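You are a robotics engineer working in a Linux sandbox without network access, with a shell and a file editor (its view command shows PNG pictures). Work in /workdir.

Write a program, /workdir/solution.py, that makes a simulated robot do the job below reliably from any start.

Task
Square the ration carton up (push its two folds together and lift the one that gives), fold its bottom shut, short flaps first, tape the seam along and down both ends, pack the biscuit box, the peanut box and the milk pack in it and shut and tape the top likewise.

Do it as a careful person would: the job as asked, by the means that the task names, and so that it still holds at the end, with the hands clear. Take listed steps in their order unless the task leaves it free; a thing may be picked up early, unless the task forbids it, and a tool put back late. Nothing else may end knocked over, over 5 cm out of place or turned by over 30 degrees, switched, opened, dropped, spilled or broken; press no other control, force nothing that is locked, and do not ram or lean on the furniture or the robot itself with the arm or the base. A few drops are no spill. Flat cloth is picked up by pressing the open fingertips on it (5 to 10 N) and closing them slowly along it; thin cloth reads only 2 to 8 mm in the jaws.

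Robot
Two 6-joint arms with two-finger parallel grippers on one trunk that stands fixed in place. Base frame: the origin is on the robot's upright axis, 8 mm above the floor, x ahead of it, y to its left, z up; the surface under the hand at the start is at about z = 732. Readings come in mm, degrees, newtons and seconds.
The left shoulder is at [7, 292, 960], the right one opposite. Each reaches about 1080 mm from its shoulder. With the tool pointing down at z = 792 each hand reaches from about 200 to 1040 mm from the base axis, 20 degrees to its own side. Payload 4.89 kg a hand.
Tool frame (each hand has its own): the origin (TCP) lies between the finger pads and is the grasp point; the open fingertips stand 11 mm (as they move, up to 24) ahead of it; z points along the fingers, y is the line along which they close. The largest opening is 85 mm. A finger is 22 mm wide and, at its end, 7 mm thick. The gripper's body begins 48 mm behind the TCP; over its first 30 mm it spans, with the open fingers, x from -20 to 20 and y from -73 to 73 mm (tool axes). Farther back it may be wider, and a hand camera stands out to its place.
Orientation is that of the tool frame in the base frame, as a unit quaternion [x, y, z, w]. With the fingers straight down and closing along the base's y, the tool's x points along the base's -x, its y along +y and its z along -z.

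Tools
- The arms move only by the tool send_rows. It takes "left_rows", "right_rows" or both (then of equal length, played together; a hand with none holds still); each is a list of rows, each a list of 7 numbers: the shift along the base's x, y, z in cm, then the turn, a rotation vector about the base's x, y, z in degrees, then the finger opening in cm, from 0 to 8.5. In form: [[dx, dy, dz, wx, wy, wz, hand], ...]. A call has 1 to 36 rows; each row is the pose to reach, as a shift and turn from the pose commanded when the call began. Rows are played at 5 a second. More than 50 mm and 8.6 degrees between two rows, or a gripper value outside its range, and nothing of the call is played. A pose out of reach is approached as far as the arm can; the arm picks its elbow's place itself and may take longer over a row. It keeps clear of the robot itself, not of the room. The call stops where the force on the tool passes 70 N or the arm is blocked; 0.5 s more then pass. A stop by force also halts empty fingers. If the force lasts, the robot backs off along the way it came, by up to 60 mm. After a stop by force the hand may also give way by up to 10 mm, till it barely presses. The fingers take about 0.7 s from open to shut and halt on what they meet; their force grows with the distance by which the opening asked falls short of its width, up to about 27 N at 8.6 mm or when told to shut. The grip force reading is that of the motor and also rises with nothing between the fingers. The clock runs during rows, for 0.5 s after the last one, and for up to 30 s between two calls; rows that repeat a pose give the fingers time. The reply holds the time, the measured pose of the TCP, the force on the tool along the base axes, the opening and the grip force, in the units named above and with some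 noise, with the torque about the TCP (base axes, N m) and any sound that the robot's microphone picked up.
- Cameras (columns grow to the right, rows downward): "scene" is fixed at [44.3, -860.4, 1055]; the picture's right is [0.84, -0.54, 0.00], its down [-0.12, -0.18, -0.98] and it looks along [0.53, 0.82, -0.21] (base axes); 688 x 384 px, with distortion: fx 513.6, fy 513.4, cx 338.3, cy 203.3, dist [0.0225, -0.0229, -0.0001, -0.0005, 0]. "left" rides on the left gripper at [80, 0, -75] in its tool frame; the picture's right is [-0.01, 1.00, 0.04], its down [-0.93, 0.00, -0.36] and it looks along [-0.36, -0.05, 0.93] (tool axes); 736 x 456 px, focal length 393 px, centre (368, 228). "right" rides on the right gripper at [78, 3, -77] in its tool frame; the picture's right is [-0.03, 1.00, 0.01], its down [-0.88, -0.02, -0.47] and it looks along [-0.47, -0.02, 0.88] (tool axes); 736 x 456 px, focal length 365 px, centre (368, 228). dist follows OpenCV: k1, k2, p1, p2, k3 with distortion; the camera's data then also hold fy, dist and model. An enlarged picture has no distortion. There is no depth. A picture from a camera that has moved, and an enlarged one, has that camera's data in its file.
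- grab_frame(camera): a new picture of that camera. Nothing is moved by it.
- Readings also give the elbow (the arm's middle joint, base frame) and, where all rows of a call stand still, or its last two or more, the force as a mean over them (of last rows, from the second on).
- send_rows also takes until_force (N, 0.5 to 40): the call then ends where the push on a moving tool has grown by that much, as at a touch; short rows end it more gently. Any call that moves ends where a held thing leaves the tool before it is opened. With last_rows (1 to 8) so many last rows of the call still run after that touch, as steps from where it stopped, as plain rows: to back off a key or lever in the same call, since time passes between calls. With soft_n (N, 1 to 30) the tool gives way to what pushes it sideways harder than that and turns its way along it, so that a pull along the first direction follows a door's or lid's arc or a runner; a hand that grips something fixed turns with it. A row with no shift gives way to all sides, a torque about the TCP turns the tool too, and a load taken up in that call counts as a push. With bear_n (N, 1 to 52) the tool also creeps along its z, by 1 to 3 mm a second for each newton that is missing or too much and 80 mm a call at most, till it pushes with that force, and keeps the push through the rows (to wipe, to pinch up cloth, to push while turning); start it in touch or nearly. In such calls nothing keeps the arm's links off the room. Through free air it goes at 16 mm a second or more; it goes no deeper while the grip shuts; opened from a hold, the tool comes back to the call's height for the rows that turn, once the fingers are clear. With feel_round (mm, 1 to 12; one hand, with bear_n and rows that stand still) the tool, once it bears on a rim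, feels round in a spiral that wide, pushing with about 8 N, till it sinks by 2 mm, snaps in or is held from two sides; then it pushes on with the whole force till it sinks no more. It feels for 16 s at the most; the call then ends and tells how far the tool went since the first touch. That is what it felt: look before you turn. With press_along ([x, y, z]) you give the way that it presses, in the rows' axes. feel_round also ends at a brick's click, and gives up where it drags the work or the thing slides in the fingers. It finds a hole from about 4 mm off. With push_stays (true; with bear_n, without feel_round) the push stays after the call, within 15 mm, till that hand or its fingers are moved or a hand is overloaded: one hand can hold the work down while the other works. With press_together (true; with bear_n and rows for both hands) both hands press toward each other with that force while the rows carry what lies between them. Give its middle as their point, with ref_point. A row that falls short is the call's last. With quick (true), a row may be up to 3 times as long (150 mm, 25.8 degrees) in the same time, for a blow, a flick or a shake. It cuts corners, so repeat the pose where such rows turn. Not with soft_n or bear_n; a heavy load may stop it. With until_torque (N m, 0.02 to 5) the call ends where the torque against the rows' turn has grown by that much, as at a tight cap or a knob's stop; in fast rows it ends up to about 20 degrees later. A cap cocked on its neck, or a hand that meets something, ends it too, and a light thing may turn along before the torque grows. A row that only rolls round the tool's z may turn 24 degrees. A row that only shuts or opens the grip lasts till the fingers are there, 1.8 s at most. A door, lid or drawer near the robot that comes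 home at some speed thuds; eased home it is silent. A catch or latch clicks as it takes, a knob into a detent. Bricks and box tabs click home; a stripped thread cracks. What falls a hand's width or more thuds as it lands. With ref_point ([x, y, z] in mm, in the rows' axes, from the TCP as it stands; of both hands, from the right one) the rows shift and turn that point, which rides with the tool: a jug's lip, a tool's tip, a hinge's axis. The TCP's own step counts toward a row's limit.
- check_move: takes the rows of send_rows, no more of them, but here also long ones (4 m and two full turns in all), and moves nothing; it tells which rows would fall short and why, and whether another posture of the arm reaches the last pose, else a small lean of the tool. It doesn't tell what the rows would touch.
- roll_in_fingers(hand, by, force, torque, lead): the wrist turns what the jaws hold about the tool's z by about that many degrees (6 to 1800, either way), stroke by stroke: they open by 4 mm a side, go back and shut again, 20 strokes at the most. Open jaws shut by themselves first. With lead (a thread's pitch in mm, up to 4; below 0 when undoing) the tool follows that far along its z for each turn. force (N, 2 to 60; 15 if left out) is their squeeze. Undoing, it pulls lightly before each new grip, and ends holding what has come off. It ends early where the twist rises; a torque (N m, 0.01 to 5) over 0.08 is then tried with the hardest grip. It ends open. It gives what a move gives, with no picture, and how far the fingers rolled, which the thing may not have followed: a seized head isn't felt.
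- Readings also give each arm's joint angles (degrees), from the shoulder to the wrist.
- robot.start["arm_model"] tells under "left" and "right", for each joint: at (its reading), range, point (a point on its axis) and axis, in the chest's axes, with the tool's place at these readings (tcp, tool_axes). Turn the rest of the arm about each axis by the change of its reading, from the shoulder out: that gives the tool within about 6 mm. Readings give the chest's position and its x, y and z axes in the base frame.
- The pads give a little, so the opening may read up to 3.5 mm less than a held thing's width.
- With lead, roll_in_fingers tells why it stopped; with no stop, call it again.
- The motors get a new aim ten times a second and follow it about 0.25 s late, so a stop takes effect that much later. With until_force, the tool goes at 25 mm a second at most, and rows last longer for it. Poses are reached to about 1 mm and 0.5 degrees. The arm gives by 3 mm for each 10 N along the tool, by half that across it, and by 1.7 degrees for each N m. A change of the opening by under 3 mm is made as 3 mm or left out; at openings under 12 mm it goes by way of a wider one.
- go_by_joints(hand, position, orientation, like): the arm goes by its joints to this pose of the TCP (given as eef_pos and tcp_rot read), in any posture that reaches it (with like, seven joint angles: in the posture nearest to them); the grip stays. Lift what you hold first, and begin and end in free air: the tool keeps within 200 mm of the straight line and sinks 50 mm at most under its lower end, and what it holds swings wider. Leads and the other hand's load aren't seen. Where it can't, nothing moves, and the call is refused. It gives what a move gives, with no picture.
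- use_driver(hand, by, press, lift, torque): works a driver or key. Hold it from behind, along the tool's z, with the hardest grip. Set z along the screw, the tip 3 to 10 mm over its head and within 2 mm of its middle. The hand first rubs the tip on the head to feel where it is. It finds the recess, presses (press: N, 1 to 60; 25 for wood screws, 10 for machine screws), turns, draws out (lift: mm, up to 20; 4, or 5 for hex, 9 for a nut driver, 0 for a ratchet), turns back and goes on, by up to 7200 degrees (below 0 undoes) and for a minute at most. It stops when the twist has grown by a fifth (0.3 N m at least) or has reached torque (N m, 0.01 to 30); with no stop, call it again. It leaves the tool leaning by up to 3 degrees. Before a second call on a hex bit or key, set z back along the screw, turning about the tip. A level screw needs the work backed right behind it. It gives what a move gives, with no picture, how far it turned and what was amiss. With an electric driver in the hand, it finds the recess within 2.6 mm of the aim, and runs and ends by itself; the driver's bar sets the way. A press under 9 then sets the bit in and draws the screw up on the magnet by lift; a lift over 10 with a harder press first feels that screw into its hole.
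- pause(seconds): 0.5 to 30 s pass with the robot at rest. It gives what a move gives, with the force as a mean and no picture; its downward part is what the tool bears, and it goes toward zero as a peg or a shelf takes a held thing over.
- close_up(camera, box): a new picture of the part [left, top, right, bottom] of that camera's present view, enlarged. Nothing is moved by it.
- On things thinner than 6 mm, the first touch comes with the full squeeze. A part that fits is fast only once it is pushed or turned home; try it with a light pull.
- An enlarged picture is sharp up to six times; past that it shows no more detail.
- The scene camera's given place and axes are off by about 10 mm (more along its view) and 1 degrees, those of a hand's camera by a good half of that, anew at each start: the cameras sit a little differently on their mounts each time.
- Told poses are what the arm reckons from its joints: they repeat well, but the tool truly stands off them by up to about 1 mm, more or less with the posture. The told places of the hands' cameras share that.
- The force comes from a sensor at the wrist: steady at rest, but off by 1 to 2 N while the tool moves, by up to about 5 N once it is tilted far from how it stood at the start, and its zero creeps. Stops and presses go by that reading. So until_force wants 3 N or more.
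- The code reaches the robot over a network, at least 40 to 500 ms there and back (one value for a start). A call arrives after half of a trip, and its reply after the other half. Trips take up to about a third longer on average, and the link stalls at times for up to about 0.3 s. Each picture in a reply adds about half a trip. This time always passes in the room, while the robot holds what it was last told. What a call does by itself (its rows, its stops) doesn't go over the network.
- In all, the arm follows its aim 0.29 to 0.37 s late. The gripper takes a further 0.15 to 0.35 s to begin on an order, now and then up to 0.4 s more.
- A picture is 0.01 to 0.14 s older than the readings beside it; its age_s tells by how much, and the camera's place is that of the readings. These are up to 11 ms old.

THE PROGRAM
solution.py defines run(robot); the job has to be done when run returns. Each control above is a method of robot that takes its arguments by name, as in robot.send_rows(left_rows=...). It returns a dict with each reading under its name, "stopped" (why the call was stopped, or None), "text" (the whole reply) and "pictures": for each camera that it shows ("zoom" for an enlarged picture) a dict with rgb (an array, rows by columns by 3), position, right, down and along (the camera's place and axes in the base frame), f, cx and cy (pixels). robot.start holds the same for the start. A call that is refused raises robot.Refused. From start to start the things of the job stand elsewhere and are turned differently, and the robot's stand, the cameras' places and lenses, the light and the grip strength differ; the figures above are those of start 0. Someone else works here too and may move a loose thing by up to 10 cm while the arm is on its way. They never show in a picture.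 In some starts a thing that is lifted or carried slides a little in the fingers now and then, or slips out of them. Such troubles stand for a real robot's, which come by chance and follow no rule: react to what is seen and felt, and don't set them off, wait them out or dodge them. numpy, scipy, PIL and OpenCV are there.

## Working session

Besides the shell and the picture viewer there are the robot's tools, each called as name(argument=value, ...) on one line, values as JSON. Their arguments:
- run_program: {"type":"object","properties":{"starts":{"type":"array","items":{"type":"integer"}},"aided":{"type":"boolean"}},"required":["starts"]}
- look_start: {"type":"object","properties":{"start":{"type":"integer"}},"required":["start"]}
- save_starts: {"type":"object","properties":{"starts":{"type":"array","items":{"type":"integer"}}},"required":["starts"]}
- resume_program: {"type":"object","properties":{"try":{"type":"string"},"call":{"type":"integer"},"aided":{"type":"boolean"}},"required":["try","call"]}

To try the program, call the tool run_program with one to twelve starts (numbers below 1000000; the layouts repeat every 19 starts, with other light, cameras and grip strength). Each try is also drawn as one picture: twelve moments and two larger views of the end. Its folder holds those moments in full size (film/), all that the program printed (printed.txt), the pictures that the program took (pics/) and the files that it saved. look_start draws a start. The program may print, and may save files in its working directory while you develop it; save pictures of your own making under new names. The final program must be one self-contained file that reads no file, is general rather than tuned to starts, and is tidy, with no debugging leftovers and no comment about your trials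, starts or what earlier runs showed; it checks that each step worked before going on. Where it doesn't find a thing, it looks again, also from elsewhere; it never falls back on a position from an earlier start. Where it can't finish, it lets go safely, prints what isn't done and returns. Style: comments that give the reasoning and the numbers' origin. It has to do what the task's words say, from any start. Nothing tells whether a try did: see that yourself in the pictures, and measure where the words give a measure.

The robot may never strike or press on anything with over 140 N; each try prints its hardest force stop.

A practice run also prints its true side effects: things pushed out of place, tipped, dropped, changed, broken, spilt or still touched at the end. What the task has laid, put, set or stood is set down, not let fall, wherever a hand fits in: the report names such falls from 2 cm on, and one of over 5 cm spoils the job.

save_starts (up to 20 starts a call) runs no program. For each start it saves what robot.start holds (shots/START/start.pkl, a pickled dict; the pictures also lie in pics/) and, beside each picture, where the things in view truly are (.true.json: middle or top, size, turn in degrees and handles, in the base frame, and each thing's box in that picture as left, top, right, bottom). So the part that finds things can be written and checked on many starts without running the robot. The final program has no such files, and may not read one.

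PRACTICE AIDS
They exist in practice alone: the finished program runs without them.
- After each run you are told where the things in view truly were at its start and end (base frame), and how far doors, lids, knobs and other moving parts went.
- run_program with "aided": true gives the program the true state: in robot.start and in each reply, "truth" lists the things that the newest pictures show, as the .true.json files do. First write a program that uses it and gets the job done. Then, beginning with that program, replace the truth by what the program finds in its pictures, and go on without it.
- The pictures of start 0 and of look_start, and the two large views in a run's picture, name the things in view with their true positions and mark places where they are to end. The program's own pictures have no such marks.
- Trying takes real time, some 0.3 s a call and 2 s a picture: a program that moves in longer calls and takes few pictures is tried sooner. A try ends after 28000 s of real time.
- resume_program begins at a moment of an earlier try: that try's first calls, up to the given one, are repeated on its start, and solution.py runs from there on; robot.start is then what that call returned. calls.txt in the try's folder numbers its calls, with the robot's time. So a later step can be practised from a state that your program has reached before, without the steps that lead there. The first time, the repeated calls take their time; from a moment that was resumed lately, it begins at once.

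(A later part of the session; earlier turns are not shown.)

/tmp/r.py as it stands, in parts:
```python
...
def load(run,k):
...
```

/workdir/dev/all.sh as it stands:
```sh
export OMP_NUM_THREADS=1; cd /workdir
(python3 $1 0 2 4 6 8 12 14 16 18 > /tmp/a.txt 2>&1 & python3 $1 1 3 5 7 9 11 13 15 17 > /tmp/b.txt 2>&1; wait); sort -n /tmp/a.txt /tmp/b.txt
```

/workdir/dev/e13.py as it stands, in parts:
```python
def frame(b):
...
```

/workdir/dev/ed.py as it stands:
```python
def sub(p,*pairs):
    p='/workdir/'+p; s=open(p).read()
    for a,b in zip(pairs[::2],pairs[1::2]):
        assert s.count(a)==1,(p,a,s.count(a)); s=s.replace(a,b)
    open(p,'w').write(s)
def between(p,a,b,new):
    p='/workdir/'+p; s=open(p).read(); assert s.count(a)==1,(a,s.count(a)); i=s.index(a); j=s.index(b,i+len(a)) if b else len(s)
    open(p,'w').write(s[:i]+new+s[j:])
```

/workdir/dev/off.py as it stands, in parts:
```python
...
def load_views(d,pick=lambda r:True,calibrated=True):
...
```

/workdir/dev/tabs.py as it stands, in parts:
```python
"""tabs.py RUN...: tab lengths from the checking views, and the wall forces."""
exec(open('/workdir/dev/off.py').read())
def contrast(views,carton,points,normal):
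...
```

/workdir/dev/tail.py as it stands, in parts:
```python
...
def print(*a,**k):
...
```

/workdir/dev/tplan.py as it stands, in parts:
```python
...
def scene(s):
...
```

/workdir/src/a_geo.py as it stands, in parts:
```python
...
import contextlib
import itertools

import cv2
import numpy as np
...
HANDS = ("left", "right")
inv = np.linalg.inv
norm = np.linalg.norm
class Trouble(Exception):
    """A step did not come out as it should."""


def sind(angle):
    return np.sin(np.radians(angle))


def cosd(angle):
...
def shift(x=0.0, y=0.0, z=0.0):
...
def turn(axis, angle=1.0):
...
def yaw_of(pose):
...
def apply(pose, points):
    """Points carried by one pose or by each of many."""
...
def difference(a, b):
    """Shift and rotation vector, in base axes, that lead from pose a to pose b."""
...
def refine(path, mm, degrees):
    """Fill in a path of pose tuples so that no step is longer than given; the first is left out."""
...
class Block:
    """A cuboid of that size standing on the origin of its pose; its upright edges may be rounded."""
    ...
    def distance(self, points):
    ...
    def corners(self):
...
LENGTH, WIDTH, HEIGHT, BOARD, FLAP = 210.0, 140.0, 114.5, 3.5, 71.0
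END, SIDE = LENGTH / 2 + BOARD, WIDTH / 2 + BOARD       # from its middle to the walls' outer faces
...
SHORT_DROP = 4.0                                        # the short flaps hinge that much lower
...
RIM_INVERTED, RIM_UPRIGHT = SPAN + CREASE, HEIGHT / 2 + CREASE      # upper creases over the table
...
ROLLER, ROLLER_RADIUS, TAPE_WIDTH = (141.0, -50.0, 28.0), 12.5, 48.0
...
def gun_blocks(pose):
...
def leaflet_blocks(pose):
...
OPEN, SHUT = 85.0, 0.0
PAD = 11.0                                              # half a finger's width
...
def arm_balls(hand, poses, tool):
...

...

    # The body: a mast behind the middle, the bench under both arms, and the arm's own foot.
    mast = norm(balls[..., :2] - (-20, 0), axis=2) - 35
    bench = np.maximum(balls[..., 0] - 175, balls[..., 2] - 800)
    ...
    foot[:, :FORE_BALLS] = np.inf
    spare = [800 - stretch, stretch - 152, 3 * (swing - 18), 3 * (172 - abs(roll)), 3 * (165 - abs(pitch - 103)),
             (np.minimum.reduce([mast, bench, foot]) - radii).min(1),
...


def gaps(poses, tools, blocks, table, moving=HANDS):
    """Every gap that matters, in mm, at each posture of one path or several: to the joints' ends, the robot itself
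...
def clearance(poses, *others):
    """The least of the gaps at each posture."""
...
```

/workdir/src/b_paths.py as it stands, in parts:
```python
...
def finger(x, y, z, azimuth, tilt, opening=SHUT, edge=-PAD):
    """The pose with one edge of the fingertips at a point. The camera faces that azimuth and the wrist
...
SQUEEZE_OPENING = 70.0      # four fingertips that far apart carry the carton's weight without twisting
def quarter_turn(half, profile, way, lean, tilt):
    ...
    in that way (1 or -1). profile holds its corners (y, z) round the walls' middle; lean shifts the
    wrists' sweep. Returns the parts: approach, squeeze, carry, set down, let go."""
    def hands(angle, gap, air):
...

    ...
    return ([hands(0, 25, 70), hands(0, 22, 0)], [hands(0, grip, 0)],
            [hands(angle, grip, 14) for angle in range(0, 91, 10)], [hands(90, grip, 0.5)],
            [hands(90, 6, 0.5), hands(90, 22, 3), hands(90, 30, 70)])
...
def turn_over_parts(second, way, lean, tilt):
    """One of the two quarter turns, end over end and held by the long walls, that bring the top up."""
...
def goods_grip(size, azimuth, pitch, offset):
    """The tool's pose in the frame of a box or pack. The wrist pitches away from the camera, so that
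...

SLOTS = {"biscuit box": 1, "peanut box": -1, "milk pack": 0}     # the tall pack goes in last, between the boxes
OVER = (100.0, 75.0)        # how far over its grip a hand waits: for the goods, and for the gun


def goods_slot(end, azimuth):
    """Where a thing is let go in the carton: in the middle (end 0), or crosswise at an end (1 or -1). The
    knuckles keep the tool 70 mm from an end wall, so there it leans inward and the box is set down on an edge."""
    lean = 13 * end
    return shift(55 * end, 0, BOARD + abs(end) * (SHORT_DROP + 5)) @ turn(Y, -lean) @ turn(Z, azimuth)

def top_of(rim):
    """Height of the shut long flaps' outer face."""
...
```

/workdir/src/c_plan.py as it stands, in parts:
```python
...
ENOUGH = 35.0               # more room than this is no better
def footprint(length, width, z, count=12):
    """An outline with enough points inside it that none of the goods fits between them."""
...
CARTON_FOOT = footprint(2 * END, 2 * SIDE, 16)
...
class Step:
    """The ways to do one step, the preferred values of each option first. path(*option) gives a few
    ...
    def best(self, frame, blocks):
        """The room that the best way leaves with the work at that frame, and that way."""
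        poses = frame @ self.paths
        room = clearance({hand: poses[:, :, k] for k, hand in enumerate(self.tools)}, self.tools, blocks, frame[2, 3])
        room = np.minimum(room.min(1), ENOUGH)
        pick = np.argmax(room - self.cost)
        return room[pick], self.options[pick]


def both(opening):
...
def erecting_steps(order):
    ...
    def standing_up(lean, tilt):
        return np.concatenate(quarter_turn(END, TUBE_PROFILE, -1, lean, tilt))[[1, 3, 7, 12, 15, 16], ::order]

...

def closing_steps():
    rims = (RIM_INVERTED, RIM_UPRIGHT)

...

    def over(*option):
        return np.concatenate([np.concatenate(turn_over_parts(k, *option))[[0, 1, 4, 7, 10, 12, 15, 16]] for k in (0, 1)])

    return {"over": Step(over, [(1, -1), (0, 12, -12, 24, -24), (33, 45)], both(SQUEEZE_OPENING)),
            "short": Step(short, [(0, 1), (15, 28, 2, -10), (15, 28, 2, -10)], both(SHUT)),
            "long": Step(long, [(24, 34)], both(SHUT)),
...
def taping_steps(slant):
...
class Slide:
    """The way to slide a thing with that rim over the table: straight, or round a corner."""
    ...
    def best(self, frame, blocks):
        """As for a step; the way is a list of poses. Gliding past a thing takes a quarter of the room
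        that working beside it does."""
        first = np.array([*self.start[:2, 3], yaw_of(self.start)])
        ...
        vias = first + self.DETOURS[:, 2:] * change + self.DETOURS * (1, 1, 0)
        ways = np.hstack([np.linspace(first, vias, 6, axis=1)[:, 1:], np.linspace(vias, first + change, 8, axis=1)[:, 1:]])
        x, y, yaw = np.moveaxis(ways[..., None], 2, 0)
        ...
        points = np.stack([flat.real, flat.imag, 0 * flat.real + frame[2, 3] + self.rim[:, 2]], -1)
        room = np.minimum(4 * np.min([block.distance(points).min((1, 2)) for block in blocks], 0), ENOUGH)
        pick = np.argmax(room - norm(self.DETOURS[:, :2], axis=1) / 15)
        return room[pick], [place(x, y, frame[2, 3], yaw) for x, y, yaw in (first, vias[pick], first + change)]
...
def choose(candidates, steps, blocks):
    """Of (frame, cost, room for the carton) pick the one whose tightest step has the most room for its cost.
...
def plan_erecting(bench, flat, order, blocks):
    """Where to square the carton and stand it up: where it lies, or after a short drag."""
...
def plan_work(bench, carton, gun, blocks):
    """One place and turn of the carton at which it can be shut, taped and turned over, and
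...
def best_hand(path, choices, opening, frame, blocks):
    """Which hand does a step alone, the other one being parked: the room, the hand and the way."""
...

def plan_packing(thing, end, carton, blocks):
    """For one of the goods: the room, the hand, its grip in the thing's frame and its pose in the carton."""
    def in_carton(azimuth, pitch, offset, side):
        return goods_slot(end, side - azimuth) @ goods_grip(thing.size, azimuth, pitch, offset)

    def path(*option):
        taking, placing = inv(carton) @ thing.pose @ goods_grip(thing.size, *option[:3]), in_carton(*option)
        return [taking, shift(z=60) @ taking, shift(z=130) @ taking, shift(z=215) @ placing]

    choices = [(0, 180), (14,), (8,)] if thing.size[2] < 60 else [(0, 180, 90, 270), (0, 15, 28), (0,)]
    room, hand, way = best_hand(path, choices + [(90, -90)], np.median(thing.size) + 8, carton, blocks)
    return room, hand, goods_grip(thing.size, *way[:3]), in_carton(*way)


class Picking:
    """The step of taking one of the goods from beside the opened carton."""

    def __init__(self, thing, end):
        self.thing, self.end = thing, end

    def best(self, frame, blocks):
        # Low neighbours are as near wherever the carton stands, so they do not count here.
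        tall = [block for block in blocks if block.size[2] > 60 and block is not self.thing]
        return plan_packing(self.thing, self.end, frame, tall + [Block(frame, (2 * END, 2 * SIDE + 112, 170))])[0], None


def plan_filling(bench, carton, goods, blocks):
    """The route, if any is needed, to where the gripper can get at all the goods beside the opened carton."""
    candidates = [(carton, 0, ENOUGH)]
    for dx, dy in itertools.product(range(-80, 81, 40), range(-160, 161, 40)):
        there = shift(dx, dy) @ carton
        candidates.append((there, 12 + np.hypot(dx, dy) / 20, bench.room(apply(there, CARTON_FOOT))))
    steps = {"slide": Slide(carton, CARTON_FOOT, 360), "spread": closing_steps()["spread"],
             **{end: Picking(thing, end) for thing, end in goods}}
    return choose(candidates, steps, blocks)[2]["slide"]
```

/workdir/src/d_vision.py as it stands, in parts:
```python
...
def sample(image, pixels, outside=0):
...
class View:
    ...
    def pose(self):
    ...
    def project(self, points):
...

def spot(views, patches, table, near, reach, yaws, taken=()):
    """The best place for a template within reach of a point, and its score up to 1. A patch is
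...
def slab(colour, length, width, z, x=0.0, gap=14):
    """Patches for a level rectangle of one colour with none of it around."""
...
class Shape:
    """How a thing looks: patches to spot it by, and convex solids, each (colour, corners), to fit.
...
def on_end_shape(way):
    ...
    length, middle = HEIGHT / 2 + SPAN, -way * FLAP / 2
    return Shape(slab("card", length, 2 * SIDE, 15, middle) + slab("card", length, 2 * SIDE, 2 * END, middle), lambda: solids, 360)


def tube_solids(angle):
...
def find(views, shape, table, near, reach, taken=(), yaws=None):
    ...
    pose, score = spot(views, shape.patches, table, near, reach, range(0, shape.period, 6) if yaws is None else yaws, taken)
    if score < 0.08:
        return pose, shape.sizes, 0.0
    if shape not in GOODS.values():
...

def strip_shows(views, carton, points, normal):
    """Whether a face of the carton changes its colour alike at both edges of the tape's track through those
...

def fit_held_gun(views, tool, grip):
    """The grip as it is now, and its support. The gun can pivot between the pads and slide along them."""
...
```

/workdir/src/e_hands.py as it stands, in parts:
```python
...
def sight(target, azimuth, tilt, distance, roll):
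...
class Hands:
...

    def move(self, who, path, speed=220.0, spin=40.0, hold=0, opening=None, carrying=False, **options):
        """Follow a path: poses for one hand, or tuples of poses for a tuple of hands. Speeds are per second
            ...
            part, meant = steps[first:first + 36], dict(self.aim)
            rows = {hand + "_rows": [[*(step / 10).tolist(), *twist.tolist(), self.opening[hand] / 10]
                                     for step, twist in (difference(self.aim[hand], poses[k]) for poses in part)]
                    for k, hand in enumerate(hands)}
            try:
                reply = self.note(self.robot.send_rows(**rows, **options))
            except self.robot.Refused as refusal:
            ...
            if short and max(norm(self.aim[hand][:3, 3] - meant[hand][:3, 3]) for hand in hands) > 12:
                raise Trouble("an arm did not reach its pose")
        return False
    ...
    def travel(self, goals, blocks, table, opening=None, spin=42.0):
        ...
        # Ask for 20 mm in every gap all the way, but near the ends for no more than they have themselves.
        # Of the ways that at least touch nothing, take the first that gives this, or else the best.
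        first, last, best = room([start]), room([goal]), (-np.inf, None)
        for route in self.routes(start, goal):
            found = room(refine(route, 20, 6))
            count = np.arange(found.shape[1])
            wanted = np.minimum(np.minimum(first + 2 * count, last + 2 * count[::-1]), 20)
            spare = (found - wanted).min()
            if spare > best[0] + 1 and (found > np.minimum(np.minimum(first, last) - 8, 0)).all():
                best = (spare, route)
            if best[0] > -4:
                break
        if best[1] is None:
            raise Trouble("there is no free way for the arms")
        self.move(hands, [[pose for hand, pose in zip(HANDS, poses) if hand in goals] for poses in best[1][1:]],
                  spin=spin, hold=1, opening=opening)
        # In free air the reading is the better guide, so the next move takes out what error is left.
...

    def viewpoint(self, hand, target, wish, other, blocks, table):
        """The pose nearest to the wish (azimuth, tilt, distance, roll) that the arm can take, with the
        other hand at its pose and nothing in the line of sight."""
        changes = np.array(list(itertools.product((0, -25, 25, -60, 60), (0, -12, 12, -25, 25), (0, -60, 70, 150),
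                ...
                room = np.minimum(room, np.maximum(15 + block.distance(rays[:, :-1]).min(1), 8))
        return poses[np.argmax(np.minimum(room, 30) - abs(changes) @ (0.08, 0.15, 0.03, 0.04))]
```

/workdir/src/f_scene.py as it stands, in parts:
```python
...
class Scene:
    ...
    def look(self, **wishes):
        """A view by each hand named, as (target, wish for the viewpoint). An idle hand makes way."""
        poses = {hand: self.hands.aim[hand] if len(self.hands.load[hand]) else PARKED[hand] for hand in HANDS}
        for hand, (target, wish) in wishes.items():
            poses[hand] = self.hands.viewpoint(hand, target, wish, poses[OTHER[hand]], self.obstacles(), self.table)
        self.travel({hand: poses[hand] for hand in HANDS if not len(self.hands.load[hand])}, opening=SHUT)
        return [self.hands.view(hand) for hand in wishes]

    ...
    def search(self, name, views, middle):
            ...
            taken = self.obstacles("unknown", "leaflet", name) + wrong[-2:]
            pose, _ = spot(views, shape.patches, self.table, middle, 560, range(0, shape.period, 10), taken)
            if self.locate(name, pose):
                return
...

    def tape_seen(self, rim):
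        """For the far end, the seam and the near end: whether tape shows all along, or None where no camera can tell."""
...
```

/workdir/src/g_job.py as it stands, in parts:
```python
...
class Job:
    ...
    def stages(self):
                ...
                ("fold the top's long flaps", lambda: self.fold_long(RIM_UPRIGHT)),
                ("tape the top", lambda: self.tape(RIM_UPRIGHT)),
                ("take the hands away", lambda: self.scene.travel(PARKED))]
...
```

```bash
cd /workdir && grep -h -i "would\|reach" runs/012_start9/printed.txt runs/014_start5/printed.txt | cut -c1-420 | head -12; grep -n "check_move" dev/*.py | cut -c1-220; awk '$1>=310 && $1<=330' runs/036_start3/log.txt | cut -c1-170; python3 - <<'E'
import pickle
d=pickle.load(open('/workdir/shots/0/start.pkl','rb'))
for h in ('left','right'):
    print(h,[(j['at'],j['range']) for j in d['arm_model'][h]['joints']] if 'joints' in d['arm_model'][h] else d['arm_model'][h])
E
```

```text
{'stopped': None, 'text': 'left hand would fall short: row 1 (row 1: the arm would meet the other arm; short by 13.0 mm and 8.0 degrees; another posture of the arm reaches the last pose)\nright hand would fall short: row 1 (row 1: the arm would meet the other arm; short by 9.0 mm and 5.0 degrees; another posture of the arm reaches the last pose)', 'left hand would fall short': 'row 1 (row 1: the arm would meet the ot
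   call 18 ['left hand out of reach, approached as far as the arm can: row 1 (row 1: the arm would meet the other arm; short by 25.0 mm and 0.0 degrees)']
dev/e10.py:32:    print(b.take(b.r.check_move(left_rows=rows('left',up(l,60)),right_rows=rows('right',up(r,60)))))
dev/e12.py:15:        try: r=b.r.check_move(**{h+'_rows':[row(h,p,q,w) for p,q in path[h]] for h in path})
310 t733 T/locate L(0.7 -0.1 0.6) R(0.7 -0.4 -0.3) w 0.0 0.0  
311 = W88 B 90 90 90 90 T 0 - 0 0 C[486, -183, 875] y-150.0 t90 M[ 519.5 -246.5  875. ]
312 t736 T/locate L(0.7 -0.5 0.6) R(-1.3 0.0 -0.1) w 0.0 0.0  
313 = W88 B 90 90 90 90 T 0 0 - 0 C[486, -183, 875] y-150.0 t90 M[ 519.5 -246.5  875. ]
313 # spot find/locate/find_again (553.1 -523.1 748.5 -12.0) 0.93
313 # fit locate/find_again/tape (557.1 -524.1 748.5 -11.5) [] 0.81 from 
314 t739 T/hover L(0.4 -0.2 0.1) R(2.0 0.3 0.8) w 50.4 50.1  
315 = W88 B 90 90 90 90 T 0 - 0 0 C[486, -183, 875] y-150.0 t90 M[ 519.5 -246.5  875. ]
315 # fit still_there/hover/take (557.1 -524.4 748.5 -11.3) [] 0.70 from (557.1 -524.1 748.5 -11.5)
315 # still gun hover/take/tape 0.70
316 t744 take/tape/persist L(0.8 -0.1 0.4) R(2.3 0.0 0.6) w 50.4 50.1  
317 t746 grip/take/tape L(0.3 -0.1 0.2) R(2.6 -0.4 0.8) w 50.4 22.1  
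317 # raising 72
318 t750 tape/persist L(0.2 -0.8 -0.6) R(-3.5 -1.4 -4.9) w 50.4 22.1  
318 # way tape start (55, 0, 18, 81) 22
319 t753 T/tape L(0.4 -0.5 0.1) R(-2.8 -0.7 -4.3) w 50.4 22.1  
320 t757 T/tape L(0.0 0.3 1.2) R(-2.8 -0.7 -3.9) w 0.0 22.1  
321 = W- B 90 - 90 90 T 0 - - -
322 t760 T/tape L(0.2 -0.6 1.1) R(-2.8 -0.9 -4.2) w 0.0 22.1  
323 = W- B 90 - 90 90 T 0 - - - C[486, -183, 875] y-150.0 t90
323 # held gun [[-3.2 -2.1 -0.2]] 0.53
324 t762 T/run_tape L(-0.2 0.0 0.3) R(-2.7 -1.0 -3.9) w 78.1 22.1  ['left hand out of reach, approached as far as the arm can: row 2 (row 2: the arm would meet the other 
324 # PRINT Letting go, because an arm did not reach its pose.
325 t763 let_go/persist L(-0.1 -0.1 0.5) R(-2.8 -1.0 -4.0) w 85.1 22.1  ['right hand out of reach, approached as far as the arm can: row 1 (row 1: the arm would meet the 
325 # raising 72
326 t767 T/put_back L(0.2 -0.5 0.3) R(-3.3 -0.5 -4.4) w 85.1 22.1  
327 t772 put_back/let_go/persist L(0.2 -0.5 0.2) R(2.0 0.0 -3.6) w 85.1 22.1  
328 t774 touch/put_back/let_go L(0.5 -0.4 0.1) R(2.3 0.2 -1.6) w 85.1 22.1  ['stopped in row 4 (right hand): touch']
329 t776 grip/release/put_back L(0.2 -0.5 -0.1) R(2.0 0.1 0.5) w 85.1 50.7  
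330 t778 put_back/let_go/persist L(0.7 -0.3 -0.3) R(1.9 0.0 0.1) w 85.1 50.7  
left {'at': [22.48, 15.61, 0.0, 89.58, 105.21, 90.0, 22.53], 'range': [[-170.0, 170.0], [-95.0, 112.0], [0.0, 0.0], [2.0, 164.0], [-66.0, 273.0], [-170.0, 170.0], [-175.0, 175.0]], 'point': [[60.0, 420.0, 0.0], [7.2, 292.5, 0.0], [7.2, 292.5, 0.0], [163.0, 369.8, 409.3], [512.6, 225.2, 306.6], [464.0, 107.8, 306.6], [556.4, 69.6, 206.7]], 'axis': [[0.0, 0.0, -1.0], [0.3823, 0.924, 0.0], [0.0, 0.0, 0.0], [0.3823, 0.924, 0.0], [-0.3823, -0.924, 0.0], [0.924, -0.3823, 0.0004], [-0.0004, 0.0001, 1.0]], 'slides': [False, False, False, False, False, False, False], 'tcp': [556.5, 69.6, 64.6], 'tool_axes': [[-1.0, -0.0009, -0.0004], [-0.0009, 1.0, -0.0001], [0.0004, -0.0001, -1.0]]}
right {'at': [-13.45, -13.87, 0.0, 109.41, 95.53, 89.96, -13.48], 'range': [[-170.0, 170.0], [-95.0, 112.0], [0.0, 0.0], [2.0, 164.0], [-66.0, 273.0], [-170.0, 170.0], [-175.0, 175.0]], 'point': [[60.0, -420.0, 0.0], [92.1, -285.8, 0.0], [92.1, -285.8, 0.0], [-37.4, -389.5, 412.6], [342.0, -480.3, 374.8], [371.6, -356.7, 374.8], [468.8, -379.9, 274.8]], 'axis': [[0.0, 0.0, 1.0], [0.2326, 0.9726, 0.0], [0.0, 0.0, 0.0], [0.2326, 0.9726, 0.0], [-0.2326, -0.9726, 0.0], [-0.9726, 0.2326, 0.0002], [0.0, 0.0008, -1.0]], 'slides': [False, False, False, False, False, False, False], 'tcp': [468.8, -379.8, 132.7], 'tool_axes': [[-1.0, -0.0005, 0.0], [-0.0005, 1.0, 0.0008], [0.0, 0.0008, -1.0]]}
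```

```bash
cd /workdir && grep -h "spot search" runs/03[67]*/log.txt | awk '{print $NF}' | sort -n | tr '\n' ' '; echo; cat > /tmp/e1.py <<'E'
exec(open('/workdir/dev/ed.py').read())
sub('src/a_geo.py',
'''    """A step did not come out as it should."""
''','''    """A step did not come out as it should."""


class OutOfReach(Trouble):
    """An arm cannot get to where it is wanted."""
''',
"mast = norm(balls[..., :2] - (-20, 0), axis=2) - 35","mast = norm(balls[..., :2] - (-35, 0), axis=2) - 50",
"spare = [800 - stretch,","spare = [1.5 * (810 - stretch),",
"3 * (172 - abs(roll))","3 * (170 - abs(roll))")
sub('src/b_paths.py',
"Returns the parts: approach, squeeze, carry, set down, let go.","Returns the parts: approach, squeeze, carry and set down, let go.",
"for angle in range(0, 91, 10)], [hands(90, grip, 0.5)],","for angle in range(0, 91, 10)] + [hands(90, grip, air) for air in (9, 4, 0.5)],",
'''SLOTS = {"biscuit box": 1, "peanut box": -1, "milk pack": 0}     # the tall pack goes in last, between the boxes
OVER = (100.0, 75.0)        # how far over its grip a hand waits: for the goods, and for the gun
''','''OVER = (100.0, 75.0)        # how far over its grip a hand waits: for the goods, and for the gun
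OVER_SLOT = 195.0           # that far over its slot a thing clears the upright flaps


def box_drag(size, azimuth, tilt):
    """The fingertips on the middle of a box's top."""
    return finger(0, 0, size[2], azimuth, tilt, edge=PAD * np.sign(tilt))
''')
sub('src/c_plan.py',
'''        """The room that the best way leaves with the work at that frame, and that way."""
        poses = frame @ self.paths
        room = clearance({hand: poses[:, :, k] for k, hand in enumerate(self.tools)}, self.tools, blocks, frame[2, 3])
        room = np.minimum(room.min(1), ENOUGH)
        pick = np.argmax(room - self.cost)
        return room[pick], self.options[pick]
''','''        """The room that the best way leaves with the work at that frame, and that way. Every tight gap
        counts against a way, so that one which all ways share does not hide the others."""
        poses = frame @ self.paths
        found = gaps({hand: poses[:, :, k] for k, hand in enumerate(self.tools)}, self.tools, blocks, frame[2, 3])
        least = np.minimum(found.reshape(-1, *poses.shape[:2]).min(2), ENOUGH)
        pick = np.argmax(least.min(0) + np.minimum(least - 10, 0).sum(0) - self.cost)
        return least[:, pick].min(), self.options[pick]
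''',
"[[1, 3, 7, 12, 15, 16], ::order]","[[1, 3, 7, 12, -2, -1], ::order]",
'''    def over(*option):
        return np.concatenate([np.concatenate(turn_over_parts(k, *option))[[0, 1, 4, 7, 10, 12, 15, 16]] for k in (0, 1)])

    return {"over": Step(over, [(1, -1), (0, 12, -12, 24, -24), (33, 45)], both(SQUEEZE_OPENING)),
''','''    return {"over": turning_step((0, 1), (1, -1)),
''',
'''def closing_steps():
''','''def turning_step(quarters, ways):
    def over(*option):
        return np.concatenate([np.concatenate(turn_over_parts(k, *option))[[0, 1, 4, 7, 10, 12, -2, -1]] for k in quarters])

    return Step(over, [ways, (0, 12, -12, 24, -24, 36, -36), (33, 45)], both(SQUEEZE_OPENING))


def closing_steps():
''',
'''        that working beside it does."""''','''        that working beside it does, and it need not keep farther off than it begins."""''',
"ways = np.hstack([np.linspace(first, vias, 6, axis=1)[:, 1:], np","ways = np.hstack([np.linspace(first, vias, 6, axis=1), np",
'''        room = np.minimum(4 * np.min([block.distance(points).min((1, 2)) for block in blocks], 0), ENOUGH)
''','''        apart = np.array([block.distance(points).min(2) for block in blocks])
        room = np.minimum(4 * np.maximum(apart, apart - apart[..., :1] + 4)[..., 1:].min((0, 2)), ENOUGH)
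''')
between('src/c_plan.py','def plan_packing(','','''def plan_packing(thing, end, carton, blocks):
    """For one of the goods: the room, the hand, its grip in the thing's frame and its pose in the carton."""
    def in_carton(azimuth, pitch, offset, side):
        return goods_slot(end, side - azimuth) @ goods_grip(thing.size, azimuth, pitch, offset)

    def path(*option):
        taking, placing = inv(carton) @ thing.pose @ goods_grip(thing.size, *option[:3]), in_carton(*option)
        return [taking, shift(z=60) @ taking, shift(z=130) @ taking, shift(z=OVER_SLOT) @ placing]

    choices = [(0, 180), (14,), (8,)] if thing.size[2] < 60 else [(0, 180, 90, 270), (0, 15, 28), (0,)]
    room, hand, way = best_hand(path, choices + [(90, -90)], np.median(thing.size) + 8, carton, blocks)
    return room, hand, goods_grip(thing.size, *way[:3]), in_carton(*way)


def opened_carton(frame):
    """The upright carton's body, its spread long flaps and its upright short ones."""
    return [Block(frame, (2 * END, 2 * SIDE, RIM_UPRIGHT + FLAP - SHORT_DROP)),
            Block(frame @ shift(z=RIM_UPRIGHT + 10), (LENGTH, 2 * SIDE + 112, 40))]


class Picking:
    """The step of packing one of the goods from beside the opened carton."""

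    def __init__(self, thing, end):
        self.thing, self.end = thing, end

    def best(self, frame, blocks):
        # Its neighbours are as near wherever the carton stands, so only the leaflet counts here.
        tall = [block for block in blocks if block.size[2] > 60 and block is not self.thing]
        return 12 + plan_packing(self.thing, self.end, frame, tall + opened_carton(frame))[0], None


def plan_filling(bench, carton, goods, blocks):
    """The room and the route, if any is needed, to where the gripper can get at all the goods, each given with its slot."""
    candidates = [(carton, 0, ENOUGH)]
    for dx, dy, yaw in itertools.product(range(-120, 81, 40), range(-160, 161, 40), (0, -30, 30)):
        there = shift(dx, dy) @ carton @ turn(Z, yaw)
        candidates.append((there, 12 + np.hypot(dx, dy) / 20 + abs(yaw) / 10, bench.room(apply(there, CARTON_FOOT))))
    steps = {"slide": Slide(carton, CARTON_FOOT, 360), "spread": closing_steps()["spread"],
             **{end: Picking(thing, end) for thing, end in goods}}
    room, _, ways = choose(candidates, steps, blocks)
    return room, ways["slide"]


def plan_nudge(bench, box, end, carton, blocks):
    """Where to drag a box that lies too near to something for the fingers: the hand, its pose on the box and the route."""
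    def packing(frame, others):
        return 12 + plan_packing(Block(frame, box.size), end, carton, others)[0], None

    rim, candidates = footprint(*box.size[:2], 16), []
    for far, azimuth in itertools.product((25, 50, 80, 120), range(0, 360, 30)):
        there = box.pose @ shift(far * cosd(azimuth), far * sind(azimuth))
        candidates.append((there, far / 10, bench.room(apply(there, rim))))
    route = choose(candidates, {"slide": Slide(box.pose, rim, 360), "pack": types.SimpleNamespace(best=packing)}, blocks)[2]["slide"]
    moves = inv(box.pose) @ np.array([shift(z=OVER[0]) @ box.pose, *route])
    _, hand, way = best_hand(lambda *option: moves @ box_drag(box.size, *option), [range(0, 360, 45), (0, 25, 45, -25)],
                             SHUT, box.pose, blocks)
    return hand, box_drag(box.size, *way), route

''')
sub('src/a_geo.py',"import itertools\n","import itertools\nimport types\n")
E
python3 /tmp/e1.py; cat > dev/tB.py <<'E'
__name__='x'
exec(open('/workdir/dev/tplan.py').read())
f=lambda F:'(%d,%d,%d)'%(F[0,3],F[1,3],yaw_of(F))
for s in map(int,sys.argv[1:]):
    t=time.time(); bench,flat,gun,leaf,goods=scene(s); blocks=gun_blocks(gun)+leaflet_blocks(leaf)+list(goods.values())
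    wa,A,ways=plan_erecting(bench,flat,1,blocks); t1=time.time()
    w,B,ways,sl=plan_work(bench,A,gun,blocks); t2=time.time()
    st={**closing_steps(),**taping_steps(sl),'slide':Slide(A,CARTON_FOOT,180)}
    R=[(plan_filling(bench,B,list(zip(goods.values(),e)),blocks),e) for e in ((1,-1,0),(-1,1,0))]
    (wc,route),ends=max(R,key=lambda r:r[0][0]-12*bool(r[0][1])); C=route[-1] if route else B
    pickle.dump((A,B,sl,wa,w,C,wc),open('/workdir/dev/B%d.pkl'%s,'wb'))
    print(s,'A %.0f B %.0f'%(wa,w),f(B),sl,{k:round(r) for k,v in st.items() if (r:=v.best(B,blocks)[0])<16},'C',[round(r[0][0]-12) for r in R],f(C) if route else 'stay',[round(plan_packing(g,e,C,[b for b in blocks if b is not g]+opened_carton(C))[0]) for g,e in zip(goods.values(),ends)],'%.0f %.0f %.0f s'%(t1-t,t2-t1,time.time()-t2),flush=True)
E
bash dev/all.sh dev/tB.py
```

```text
0.05 0.06 0.07 0.08 0.18 0.22 0.25 0.27 0.28 0.29 0.29 0.30 0.30 0.30 0.31 0.31 0.35 0.37 0.38 0.38 0.41 0.42 0.44 0.44 0.45 0.45 0.45 0.45 0.46 0.47 0.49 0.49 0.49 0.50 0.51 0.51 0.51 0.51 0.53 0.54 0.54 0.58 0.58 0.59 0.59 0.59 0.59 0.59 0.59 0.60 0.61 0.61 0.61 0.62 0.63 0.63 0.64 0.64 0.66 0.67 0.68 0.71 0.71 0.71 0.72 0.76 0.76 0.77 0.80 0.82 
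0 A 30 B 17 (528,-144,-160) 30 {} C [21, 21] stay [35, 35, 21] 2 29 0 s
1 A 17 B 19 (720,-144,160) 45 {} C [22, 22] (760,-224,-170) [33, 24, 35] 1 6 1 s
2 A 19 B 24 (696,-144,170) 45 {} C [22, 22] stay [35, 33, 35] 1 13 0 s
3 A 21 B 16 (528,-240,-149) 30 {} C [22, 22] stay [35, 33, 35] 2 29 0 s
4 A 17 B 28 (600,-192,-149) 45 {} C [22, 22] (600,-232,-149) [25, 35, 35] 1 12 1 s
5 A 30 B 10 (720,-96,160) 45 {'over': 10} C [22, 22] (720,-176,-170) [6, 4, 35] 2 44 1 s
6 A 18 B 9 (720,-168,160) 45 {'over': 13} C [-2, -1] (720,-208,160) [-1, 15, 8] 1 46 1 s
7 A 35 B 7 (624,-192,-149) 45 {'short': 7} C [19, 19] stay [33, 31, 19] 1 52 0 s
8 A 32 B 1 (456,-336,-149) 45 {'over': 1, 'short': 5, 'tape end': 4} C [22, 22] stay [35, 33, 35] 1 42 0 s
9 A 33 B 12 (672,-168,170) 30 {'tape end': 12} C [6, 14] stay [14, 33, 35] 2 28 0 s
11 A 20 B 25 (504,-96,160) 45 {} C [22, 22] (504,-136,160) [35, 34, 29] 1 7 1 s
12 A 23 B 6 (480,-120,-160) 0 {'over': 6, 'tape start': 13} C [22, 22] (440,-160,-160) [35, 35, 23] 1 40 1 s
13 A 33 B 34 (528,-48,170) 45 {} C [22, 22] stay [35, 33, 35] 1 4 0 s
14 A 35 B 13 (504,-96,160) 45 {'over': 13, 'tape start': 14} C [22, 22] (504,-136,160) [30, 31, 35] 1 13 1 s
15 A 35 B 20 (648,-144,-149) 45 {} C [22, 22] stay [35, 32, 35] 0 5 0 s
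16 A 35 B 21 (504,-96,160) 45 {} C [13, 13] stay [35, 34, 13] 1 12 0 s
17 A 34 B 11 (408,-120,-120) 30 {'over': 11, 'tape start': 12} C [22, 22] (408,-160,-120) [35, 35, 35] 2 28 1 s
18 A 35 B 32 (648,-144,160) 45 {} C [7, 7] stay [35, 35, 7] 1 9 1 s
```

```bash
cd /workdir && cat > /tmp/e2.py <<'E'
exec(open('/workdir/dev/ed.py').read())
sub('src/e_hands.py',
'''    def move(self, who, path,''','''    def rows(self, hands, steps):
        return {hand + "_rows": [[*(step / 10).tolist(), *twist.tolist(), self.opening[hand] / 10]
                                 for step, twist in (difference(self.aim[hand], poses[k]) for poses in steps)]
                for k, hand in enumerate(hands)}

    def can_follow(self, route):
        """Ask the robot, which knows its own body better than the model does, about all but the last step."""
        steps = refine(route, 30, 6)[:-1]
        with contextlib.suppress(self.robot.Refused):
            if steps:
                return "hand would fall short" not in self.robot.check_move(**self.rows(HANDS, steps[::1 + len(steps) // 36]))["text"]
        return True

    def move(self, who, path,''',
'''            rows = {hand + "_rows": [[*(step / 10).tolist(), *twist.tolist(), self.opening[hand] / 10]
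                                     for step, twist in (difference(self.aim[hand], poses[k]) for poses in part)]
                    for k, hand in enumerate(hands)}
''','',
"send_rows(**rows, **options)","send_rows(**self.rows(hands, part), **options)",
'''raise Trouble("an arm did not reach its pose")''','''raise OutOfReach("an arm did not reach its pose")''',
'''        # Of the ways that at least touch nothing, take the first that gives this, or else the best.
        first, last, best = room([start]), room([goal]), (-np.inf, None)
        for route in self.routes(start, goal):
            found = room(refine(route, 20, 6))
            count = np.arange(found.shape[1])
            wanted = np.minimum(np.minimum(first + 2 * count, last + 2 * count[::-1]), 20)
            spare = (found - wanted).min()
            if spare > best[0] + 1 and (found > np.minimum(np.minimum(first, last) - 8, 0)).all():
                best = (spare, route)
            if best[0] > -4:
                break
        if best[1] is None:
            raise Trouble("there is no free way for the arms")
        self.move(hands, [[pose for hand, pose in zip(HANDS, poses) if hand in goals] for poses in best[1][1:]],
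''','''        # Ways that give this come first; then the best of those that at least touch nothing.
        def free_routes():
            first, last, tight = room([start]), room([goal]), []
            for route in self.routes(start, goal):
                found = room(refine(route, 20, 6))
                count = np.arange(found.shape[1])
                spare = (found - np.minimum(np.minimum(first + 2 * count, last + 2 * count[::-1]), 20)).min()
                if spare > -4:
                    yield route
                elif (found > np.minimum(np.minimum(first, last) - 8, 0)).all():
                    tight.append((-spare, len(tight), route))
            yield from (route for _, _, route in sorted(tight))

        chosen = next(filter(self.can_follow, itertools.islice(free_routes(), 8)), None)
        if chosen is None:
            raise OutOfReach("there is no free way for the arms")
        self.move(hands, [[pose for hand, pose in zip(HANDS, poses) if hand in goals] for poses in chosen[1:]],
''',
'''    def viewpoint(self, hand, target, wish, other, blocks, table):
        """The pose nearest to the wish (azimuth, tilt, distance, roll) that the arm can take, with the
        other hand at its pose and nothing in the line of sight."""''',
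'''    def viewpoint(self, hand, target, wish, other, blocks, table, enough):
        """The pose nearest to the wish (azimuth, tilt, distance, roll) that leaves the arm enough room, with
        the other hand at its pose and nothing in the line of sight."""''',
"np.minimum(room, 30) - abs","np.minimum(room, enough) - abs")
sub('src/f_scene.py',
'''        """A view by each hand named, as (target, wish for the viewpoint). An idle hand makes way."""
        poses = {hand: self.hands.aim[hand] if len(self.hands.load[hand]) else PARKED[hand] for hand in HANDS}
        for hand, (target, wish) in wishes.items():
            poses[hand] = self.hands.viewpoint(hand, target, wish, poses[OTHER[hand]], self.obstacles(), self.table)
        self.travel({hand: poses[hand] for hand in HANDS if not len(self.hands.load[hand])}, opening=SHUT)
''','''        """A view by each hand named, as (target, wish for the viewpoint). An idle hand makes way. If the arms
        cannot get there they try roomier poses, and at worst look from where they are."""
        for enough in (30, 90):
            poses = {hand: self.hands.aim[hand] if len(self.hands.load[hand]) else PARKED[hand] for hand in HANDS}
            for hand, (target, wish) in wishes.items():
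                poses[hand] = self.hands.viewpoint(hand, target, wish, poses[OTHER[hand]], self.obstacles(), self.table, enough)
            with contextlib.suppress(OutOfReach):
                self.travel({hand: poses[hand] for hand in HANDS if not len(self.hands.load[hand])}, opening=SHUT)
                break
''',
'''            pose, _ = spot(views, shape.patches, self.table, middle, 560, range(0, shape.period, 10), taken)
            if self.locate(name, pose):''','''            pose, score = spot(views, shape.patches, self.table, middle, 560, range(0, shape.period, 10), taken)
            if score > FAINT and self.locate(name, pose):''')
between('src/f_scene.py','    def tape_seen(','','''    def looks_bare(self, rim):
        """Whether the far end, the seam or the near end is seen to lack tape."""
        carton, top, yaw = self.pose["carton"], top_of(rim), yaw_of(self.pose["carton"])
        views = [self.look(left=(apply(carton, [(end * END, 0, top - 20)])[0], (yaw + 90 - 90 * end, 45, 270, yaw - 60)))[0]
                 for end in (-1, 1)]
        down = top - np.linspace(12, 52, 8)
        return any(bare_share(views, carton, points, normal) > 0.25 for points, normal in (
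            ([(-END, 0, z) for z in down], -X), ([(x, 0, top) for x in np.linspace(-95, 95, 20)], Z), ([(END, 0, z) for z in down], X)))

''')
between('src/d_vision.py','def strip_shows(','def fit_held_gun','''def bare_share(views, carton, points, normal):
    """The share of those points on the tape's track at which a face of the carton is in plain view and changes its
    colour at neither edge of the track. Glare can hide tape, so the best view counts."""
    across = TAPE_WIDTH / 2 + np.array([-10, -6, 6, 10])
    grid = apply(carton, np.array(points)[:, None] + np.append(across, -across)[:, None] * Y)
    contrast, plain = 0, False
    for view in views:
        rays, pixels = view.pose()[:3, 3] - grid.mean(1), view.project(grid)
        facing = rays @ carton[:3, :3] @ normal / norm(rays, axis=1) * (sample(view.free, pixels).min(1) > 0.99)
        steps = np.diff(np.log(sample(view.rgb, pixels) + 4).reshape(-1, 2, 2, 2, 3).mean(3), axis=2)[:, :, 0]
        contrast, plain = np.maximum(contrast, norm(steps, axis=2).max(1) * (facing > 0.25)), plain | (facing > 0.4)
    return np.mean(plain & (contrast < 0.08))


''')
sub('src/d_vision.py',
"    if score < 0.08:\n        return pose, shape.sizes","    if score < FAINT:\n        return pose, shape.sizes",
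'''def spot(views,''','''FAINT = 0.08                # a template scores up to this much on the bare table


def spot(views,''',
'''    return Shape(slab("card", length, 2 * SIDE, 15, middle) + slab("card", length, 2 * SIDE, 2 * END, middle), lambda: solids, 360)''',
'''    return Shape(slab("card", length, 2 * SIDE, 15, middle) + slab("card", length, 2 * SIDE, 2 * END, middle),
                 lambda corner: [(colour, corners + (corners[:, 2:] - END) * cosd(corner) * Y) for colour, corners in solids],
                 360, (90,), (2,))''')
E
python3 /tmp/e2.py; cat > dev/t11.py <<'E'
exec(open('/workdir/dev/off.py').read())
src=open('/workdir/src/d_vision.py').read(); i=src.index('def bare_share'); exec(src[i:src.index('def fit_held')].replace("    return np.mean(plain & (contrast < 0.08))","    return '%.2f(%.2f %.1f)'%(np.mean(plain & (contrast < 0.08)),np.percentile(contrast,25),plain.mean())"))
for run in sys.argv[1:]:
    cams,V=load_views('runs/'+run,lambda r:'ends' in r['tag'] or 'tape_seen' in r['tag'] or 'looks_bare' in r['tag'])
    n17=[int(l.split()[0]) for l in open('runs/'+run+'/log.txt') if 'STAGE' in l and 'tape the top' in l] or [1e9]
    for k in range(0,len(V),2)[:3]:
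        views=V[k:k+2]; carton=views[0].r['known']['carton']; top=top_of(RIM_INVERTED if views[0].r['n']<n17[0] else RIM_UPRIGHT)
        down = top - np.linspace(12, 52, 8)
        print(run,*[bare_share(views, carton, points, normal) for points, normal in (
            ([(-END, 0, z) for z in down], -X), ([(x, 0, top) for x in np.linspace(-95, 95, 20)], Z), ([(END, 0, z) for z in down], X))],'| bare:',
            *[bare_share(views,carton,[(e*END,0,z) for z in top-np.linspace(72,100,8)],e*X) for e in (-1,1)])
E
python3 dev/t11.py 036_start0 036_start3 036_start13 037_start1 037_start2 037_start4 037_start5 037_start6 037_start7 037_start8 037_start12
```

```text
036_start0 0.00(0.63 1.0) 0.00(0.29 1.0) 0.00(1.28 1.0) | bare: 0.25(0.08 1.0) 0.00(0.46 1.0)
036_start0 0.00(0.70 1.0) 0.00(0.29 1.0) 0.00(1.09 1.0) | bare: 0.00(0.56 1.0) 0.00(0.93 1.0)
036_start3 0.00(0.28 0.0) 0.00(0.36 1.0) 0.00(0.12 0.0) | bare: 0.00(0.04 0.0) 0.00(0.06 0.0)
036_start3 0.00(0.19 0.0) 0.00(0.36 1.0) 0.00(0.60 0.0) | bare: 0.00(0.08 0.0) 0.00(0.03 0.0)
036_start3 0.00(0.27 0.0) 0.00(0.43 1.0) 0.00(0.67 1.0) | bare: 0.00(0.07 0.0) 0.88(0.03 0.9)
036_start13 0.00(0.17 0.0) 0.00(0.51 1.0) 0.00(0.62 1.0) | bare: 0.00(0.04 0.0) 0.50(0.06 1.0)
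036_start13 0.00(0.13 0.0) 0.00(0.52 1.0) 0.00(0.62 1.0) | bare: 0.00(0.03 0.0) 0.50(0.07 1.0)
036_start13 0.00(0.13 0.0) 0.00(0.49 1.0) 0.00(0.63 1.0) | bare: 0.00(0.03 0.0) 0.25(0.09 1.0)
037_start1 0.00(0.00 0.0) 0.00(0.77 1.0) 0.00(1.27 1.0) | bare: 0.00(0.00 0.0) 0.00(0.16 1.0)
037_start1 0.00(0.00 0.0) 0.00(0.79 1.0) 0.00(1.27 1.0) | bare: 0.00(0.00 0.0) 0.00(0.17 1.0)
037_start1 0.00(0.00 0.0) 0.00(0.76 1.0) 0.00(0.95 1.0) | bare: 0.00(0.00 0.0) 0.00(0.69 1.0)
037_start2 0.00(0.26 0.0) 0.00(0.64 1.0) 0.00(0.58 1.0) | bare: 0.00(0.09 0.0) 1.00(0.02 1.0)
037_start2 0.00(0.29 0.0) 0.00(0.76 1.0) 0.00(0.64 1.0) | bare: 0.00(0.08 0.0) 1.00(0.02 1.0)
037_start2 0.00(0.28 0.0) 0.00(0.82 1.0) 0.00(0.69 1.0) | bare: 0.00(0.10 0.0) 1.00(0.03 1.0)
037_start4 0.00(0.45 0.0) 0.00(0.80 1.0) 0.00(0.66 1.0) | bare: 0.00(0.06 0.0) 0.00(0.32 1.0)
037_start4 0.00(0.40 0.0) 0.00(0.94 1.0) 0.00(0.64 1.0) | bare: 0.00(0.09 0.0) 0.50(0.07 1.0)
037_start4 0.00(0.39 0.0) 0.00(0.98 1.0) 0.00(0.68 1.0) | bare: 0.00(0.12 0.0) 0.75(0.04 1.0)
037_start5 0.00(0.00 0.0) 0.00(0.65 1.0) 0.00(0.82 1.0) | bare: 0.00(0.00 0.0) 0.62(0.06 1.0)
037_start6 0.00(0.00 0.0) 0.00(0.59 1.0) 0.00(0.61 1.0) | bare: 0.00(0.00 0.0) 1.00(0.02 1.0)
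037_start6 0.00(0.00 0.0) 0.00(0.62 1.0) 0.00(0.59 1.0) | bare: 0.00(0.00 0.0) 0.00(0.37 1.0)
037_start7 0.00(0.43 0.0) 0.00(0.49 1.0) 0.00(0.36 1.0) | bare: 0.00(0.03 0.0) 1.00(0.03 1.0)
037_start7 0.00(0.46 0.0) 0.00(0.50 1.0) 0.00(0.36 1.0) | bare: 0.00(0.01 0.0) 1.00(0.03 1.0)
037_start8 0.00(0.82 1.0) 0.00(0.75 1.0) 0.00(0.76 1.0) | bare: 0.00(0.14 1.0) 0.00(0.13 1.0)
037_start12 0.00(0.50 0.0) 0.00(0.83 1.0) 0.00(0.73 1.0) | bare: 0.00(0.16 0.0) 0.62(0.03 1.0)
037_start12 0.00(0.51 0.0) 0.00(0.84 1.0) 0.00(0.80 1.0) | bare: 0.00(0.07 0.0) 0.38(0.06 1.0)
037_start12 0.00(0.49 0.0) 0.00(0.86 1.0) 0.00(0.61 1.0) | bare: 0.00(0.21 0.0) 0.12(0.09 1.0)
```

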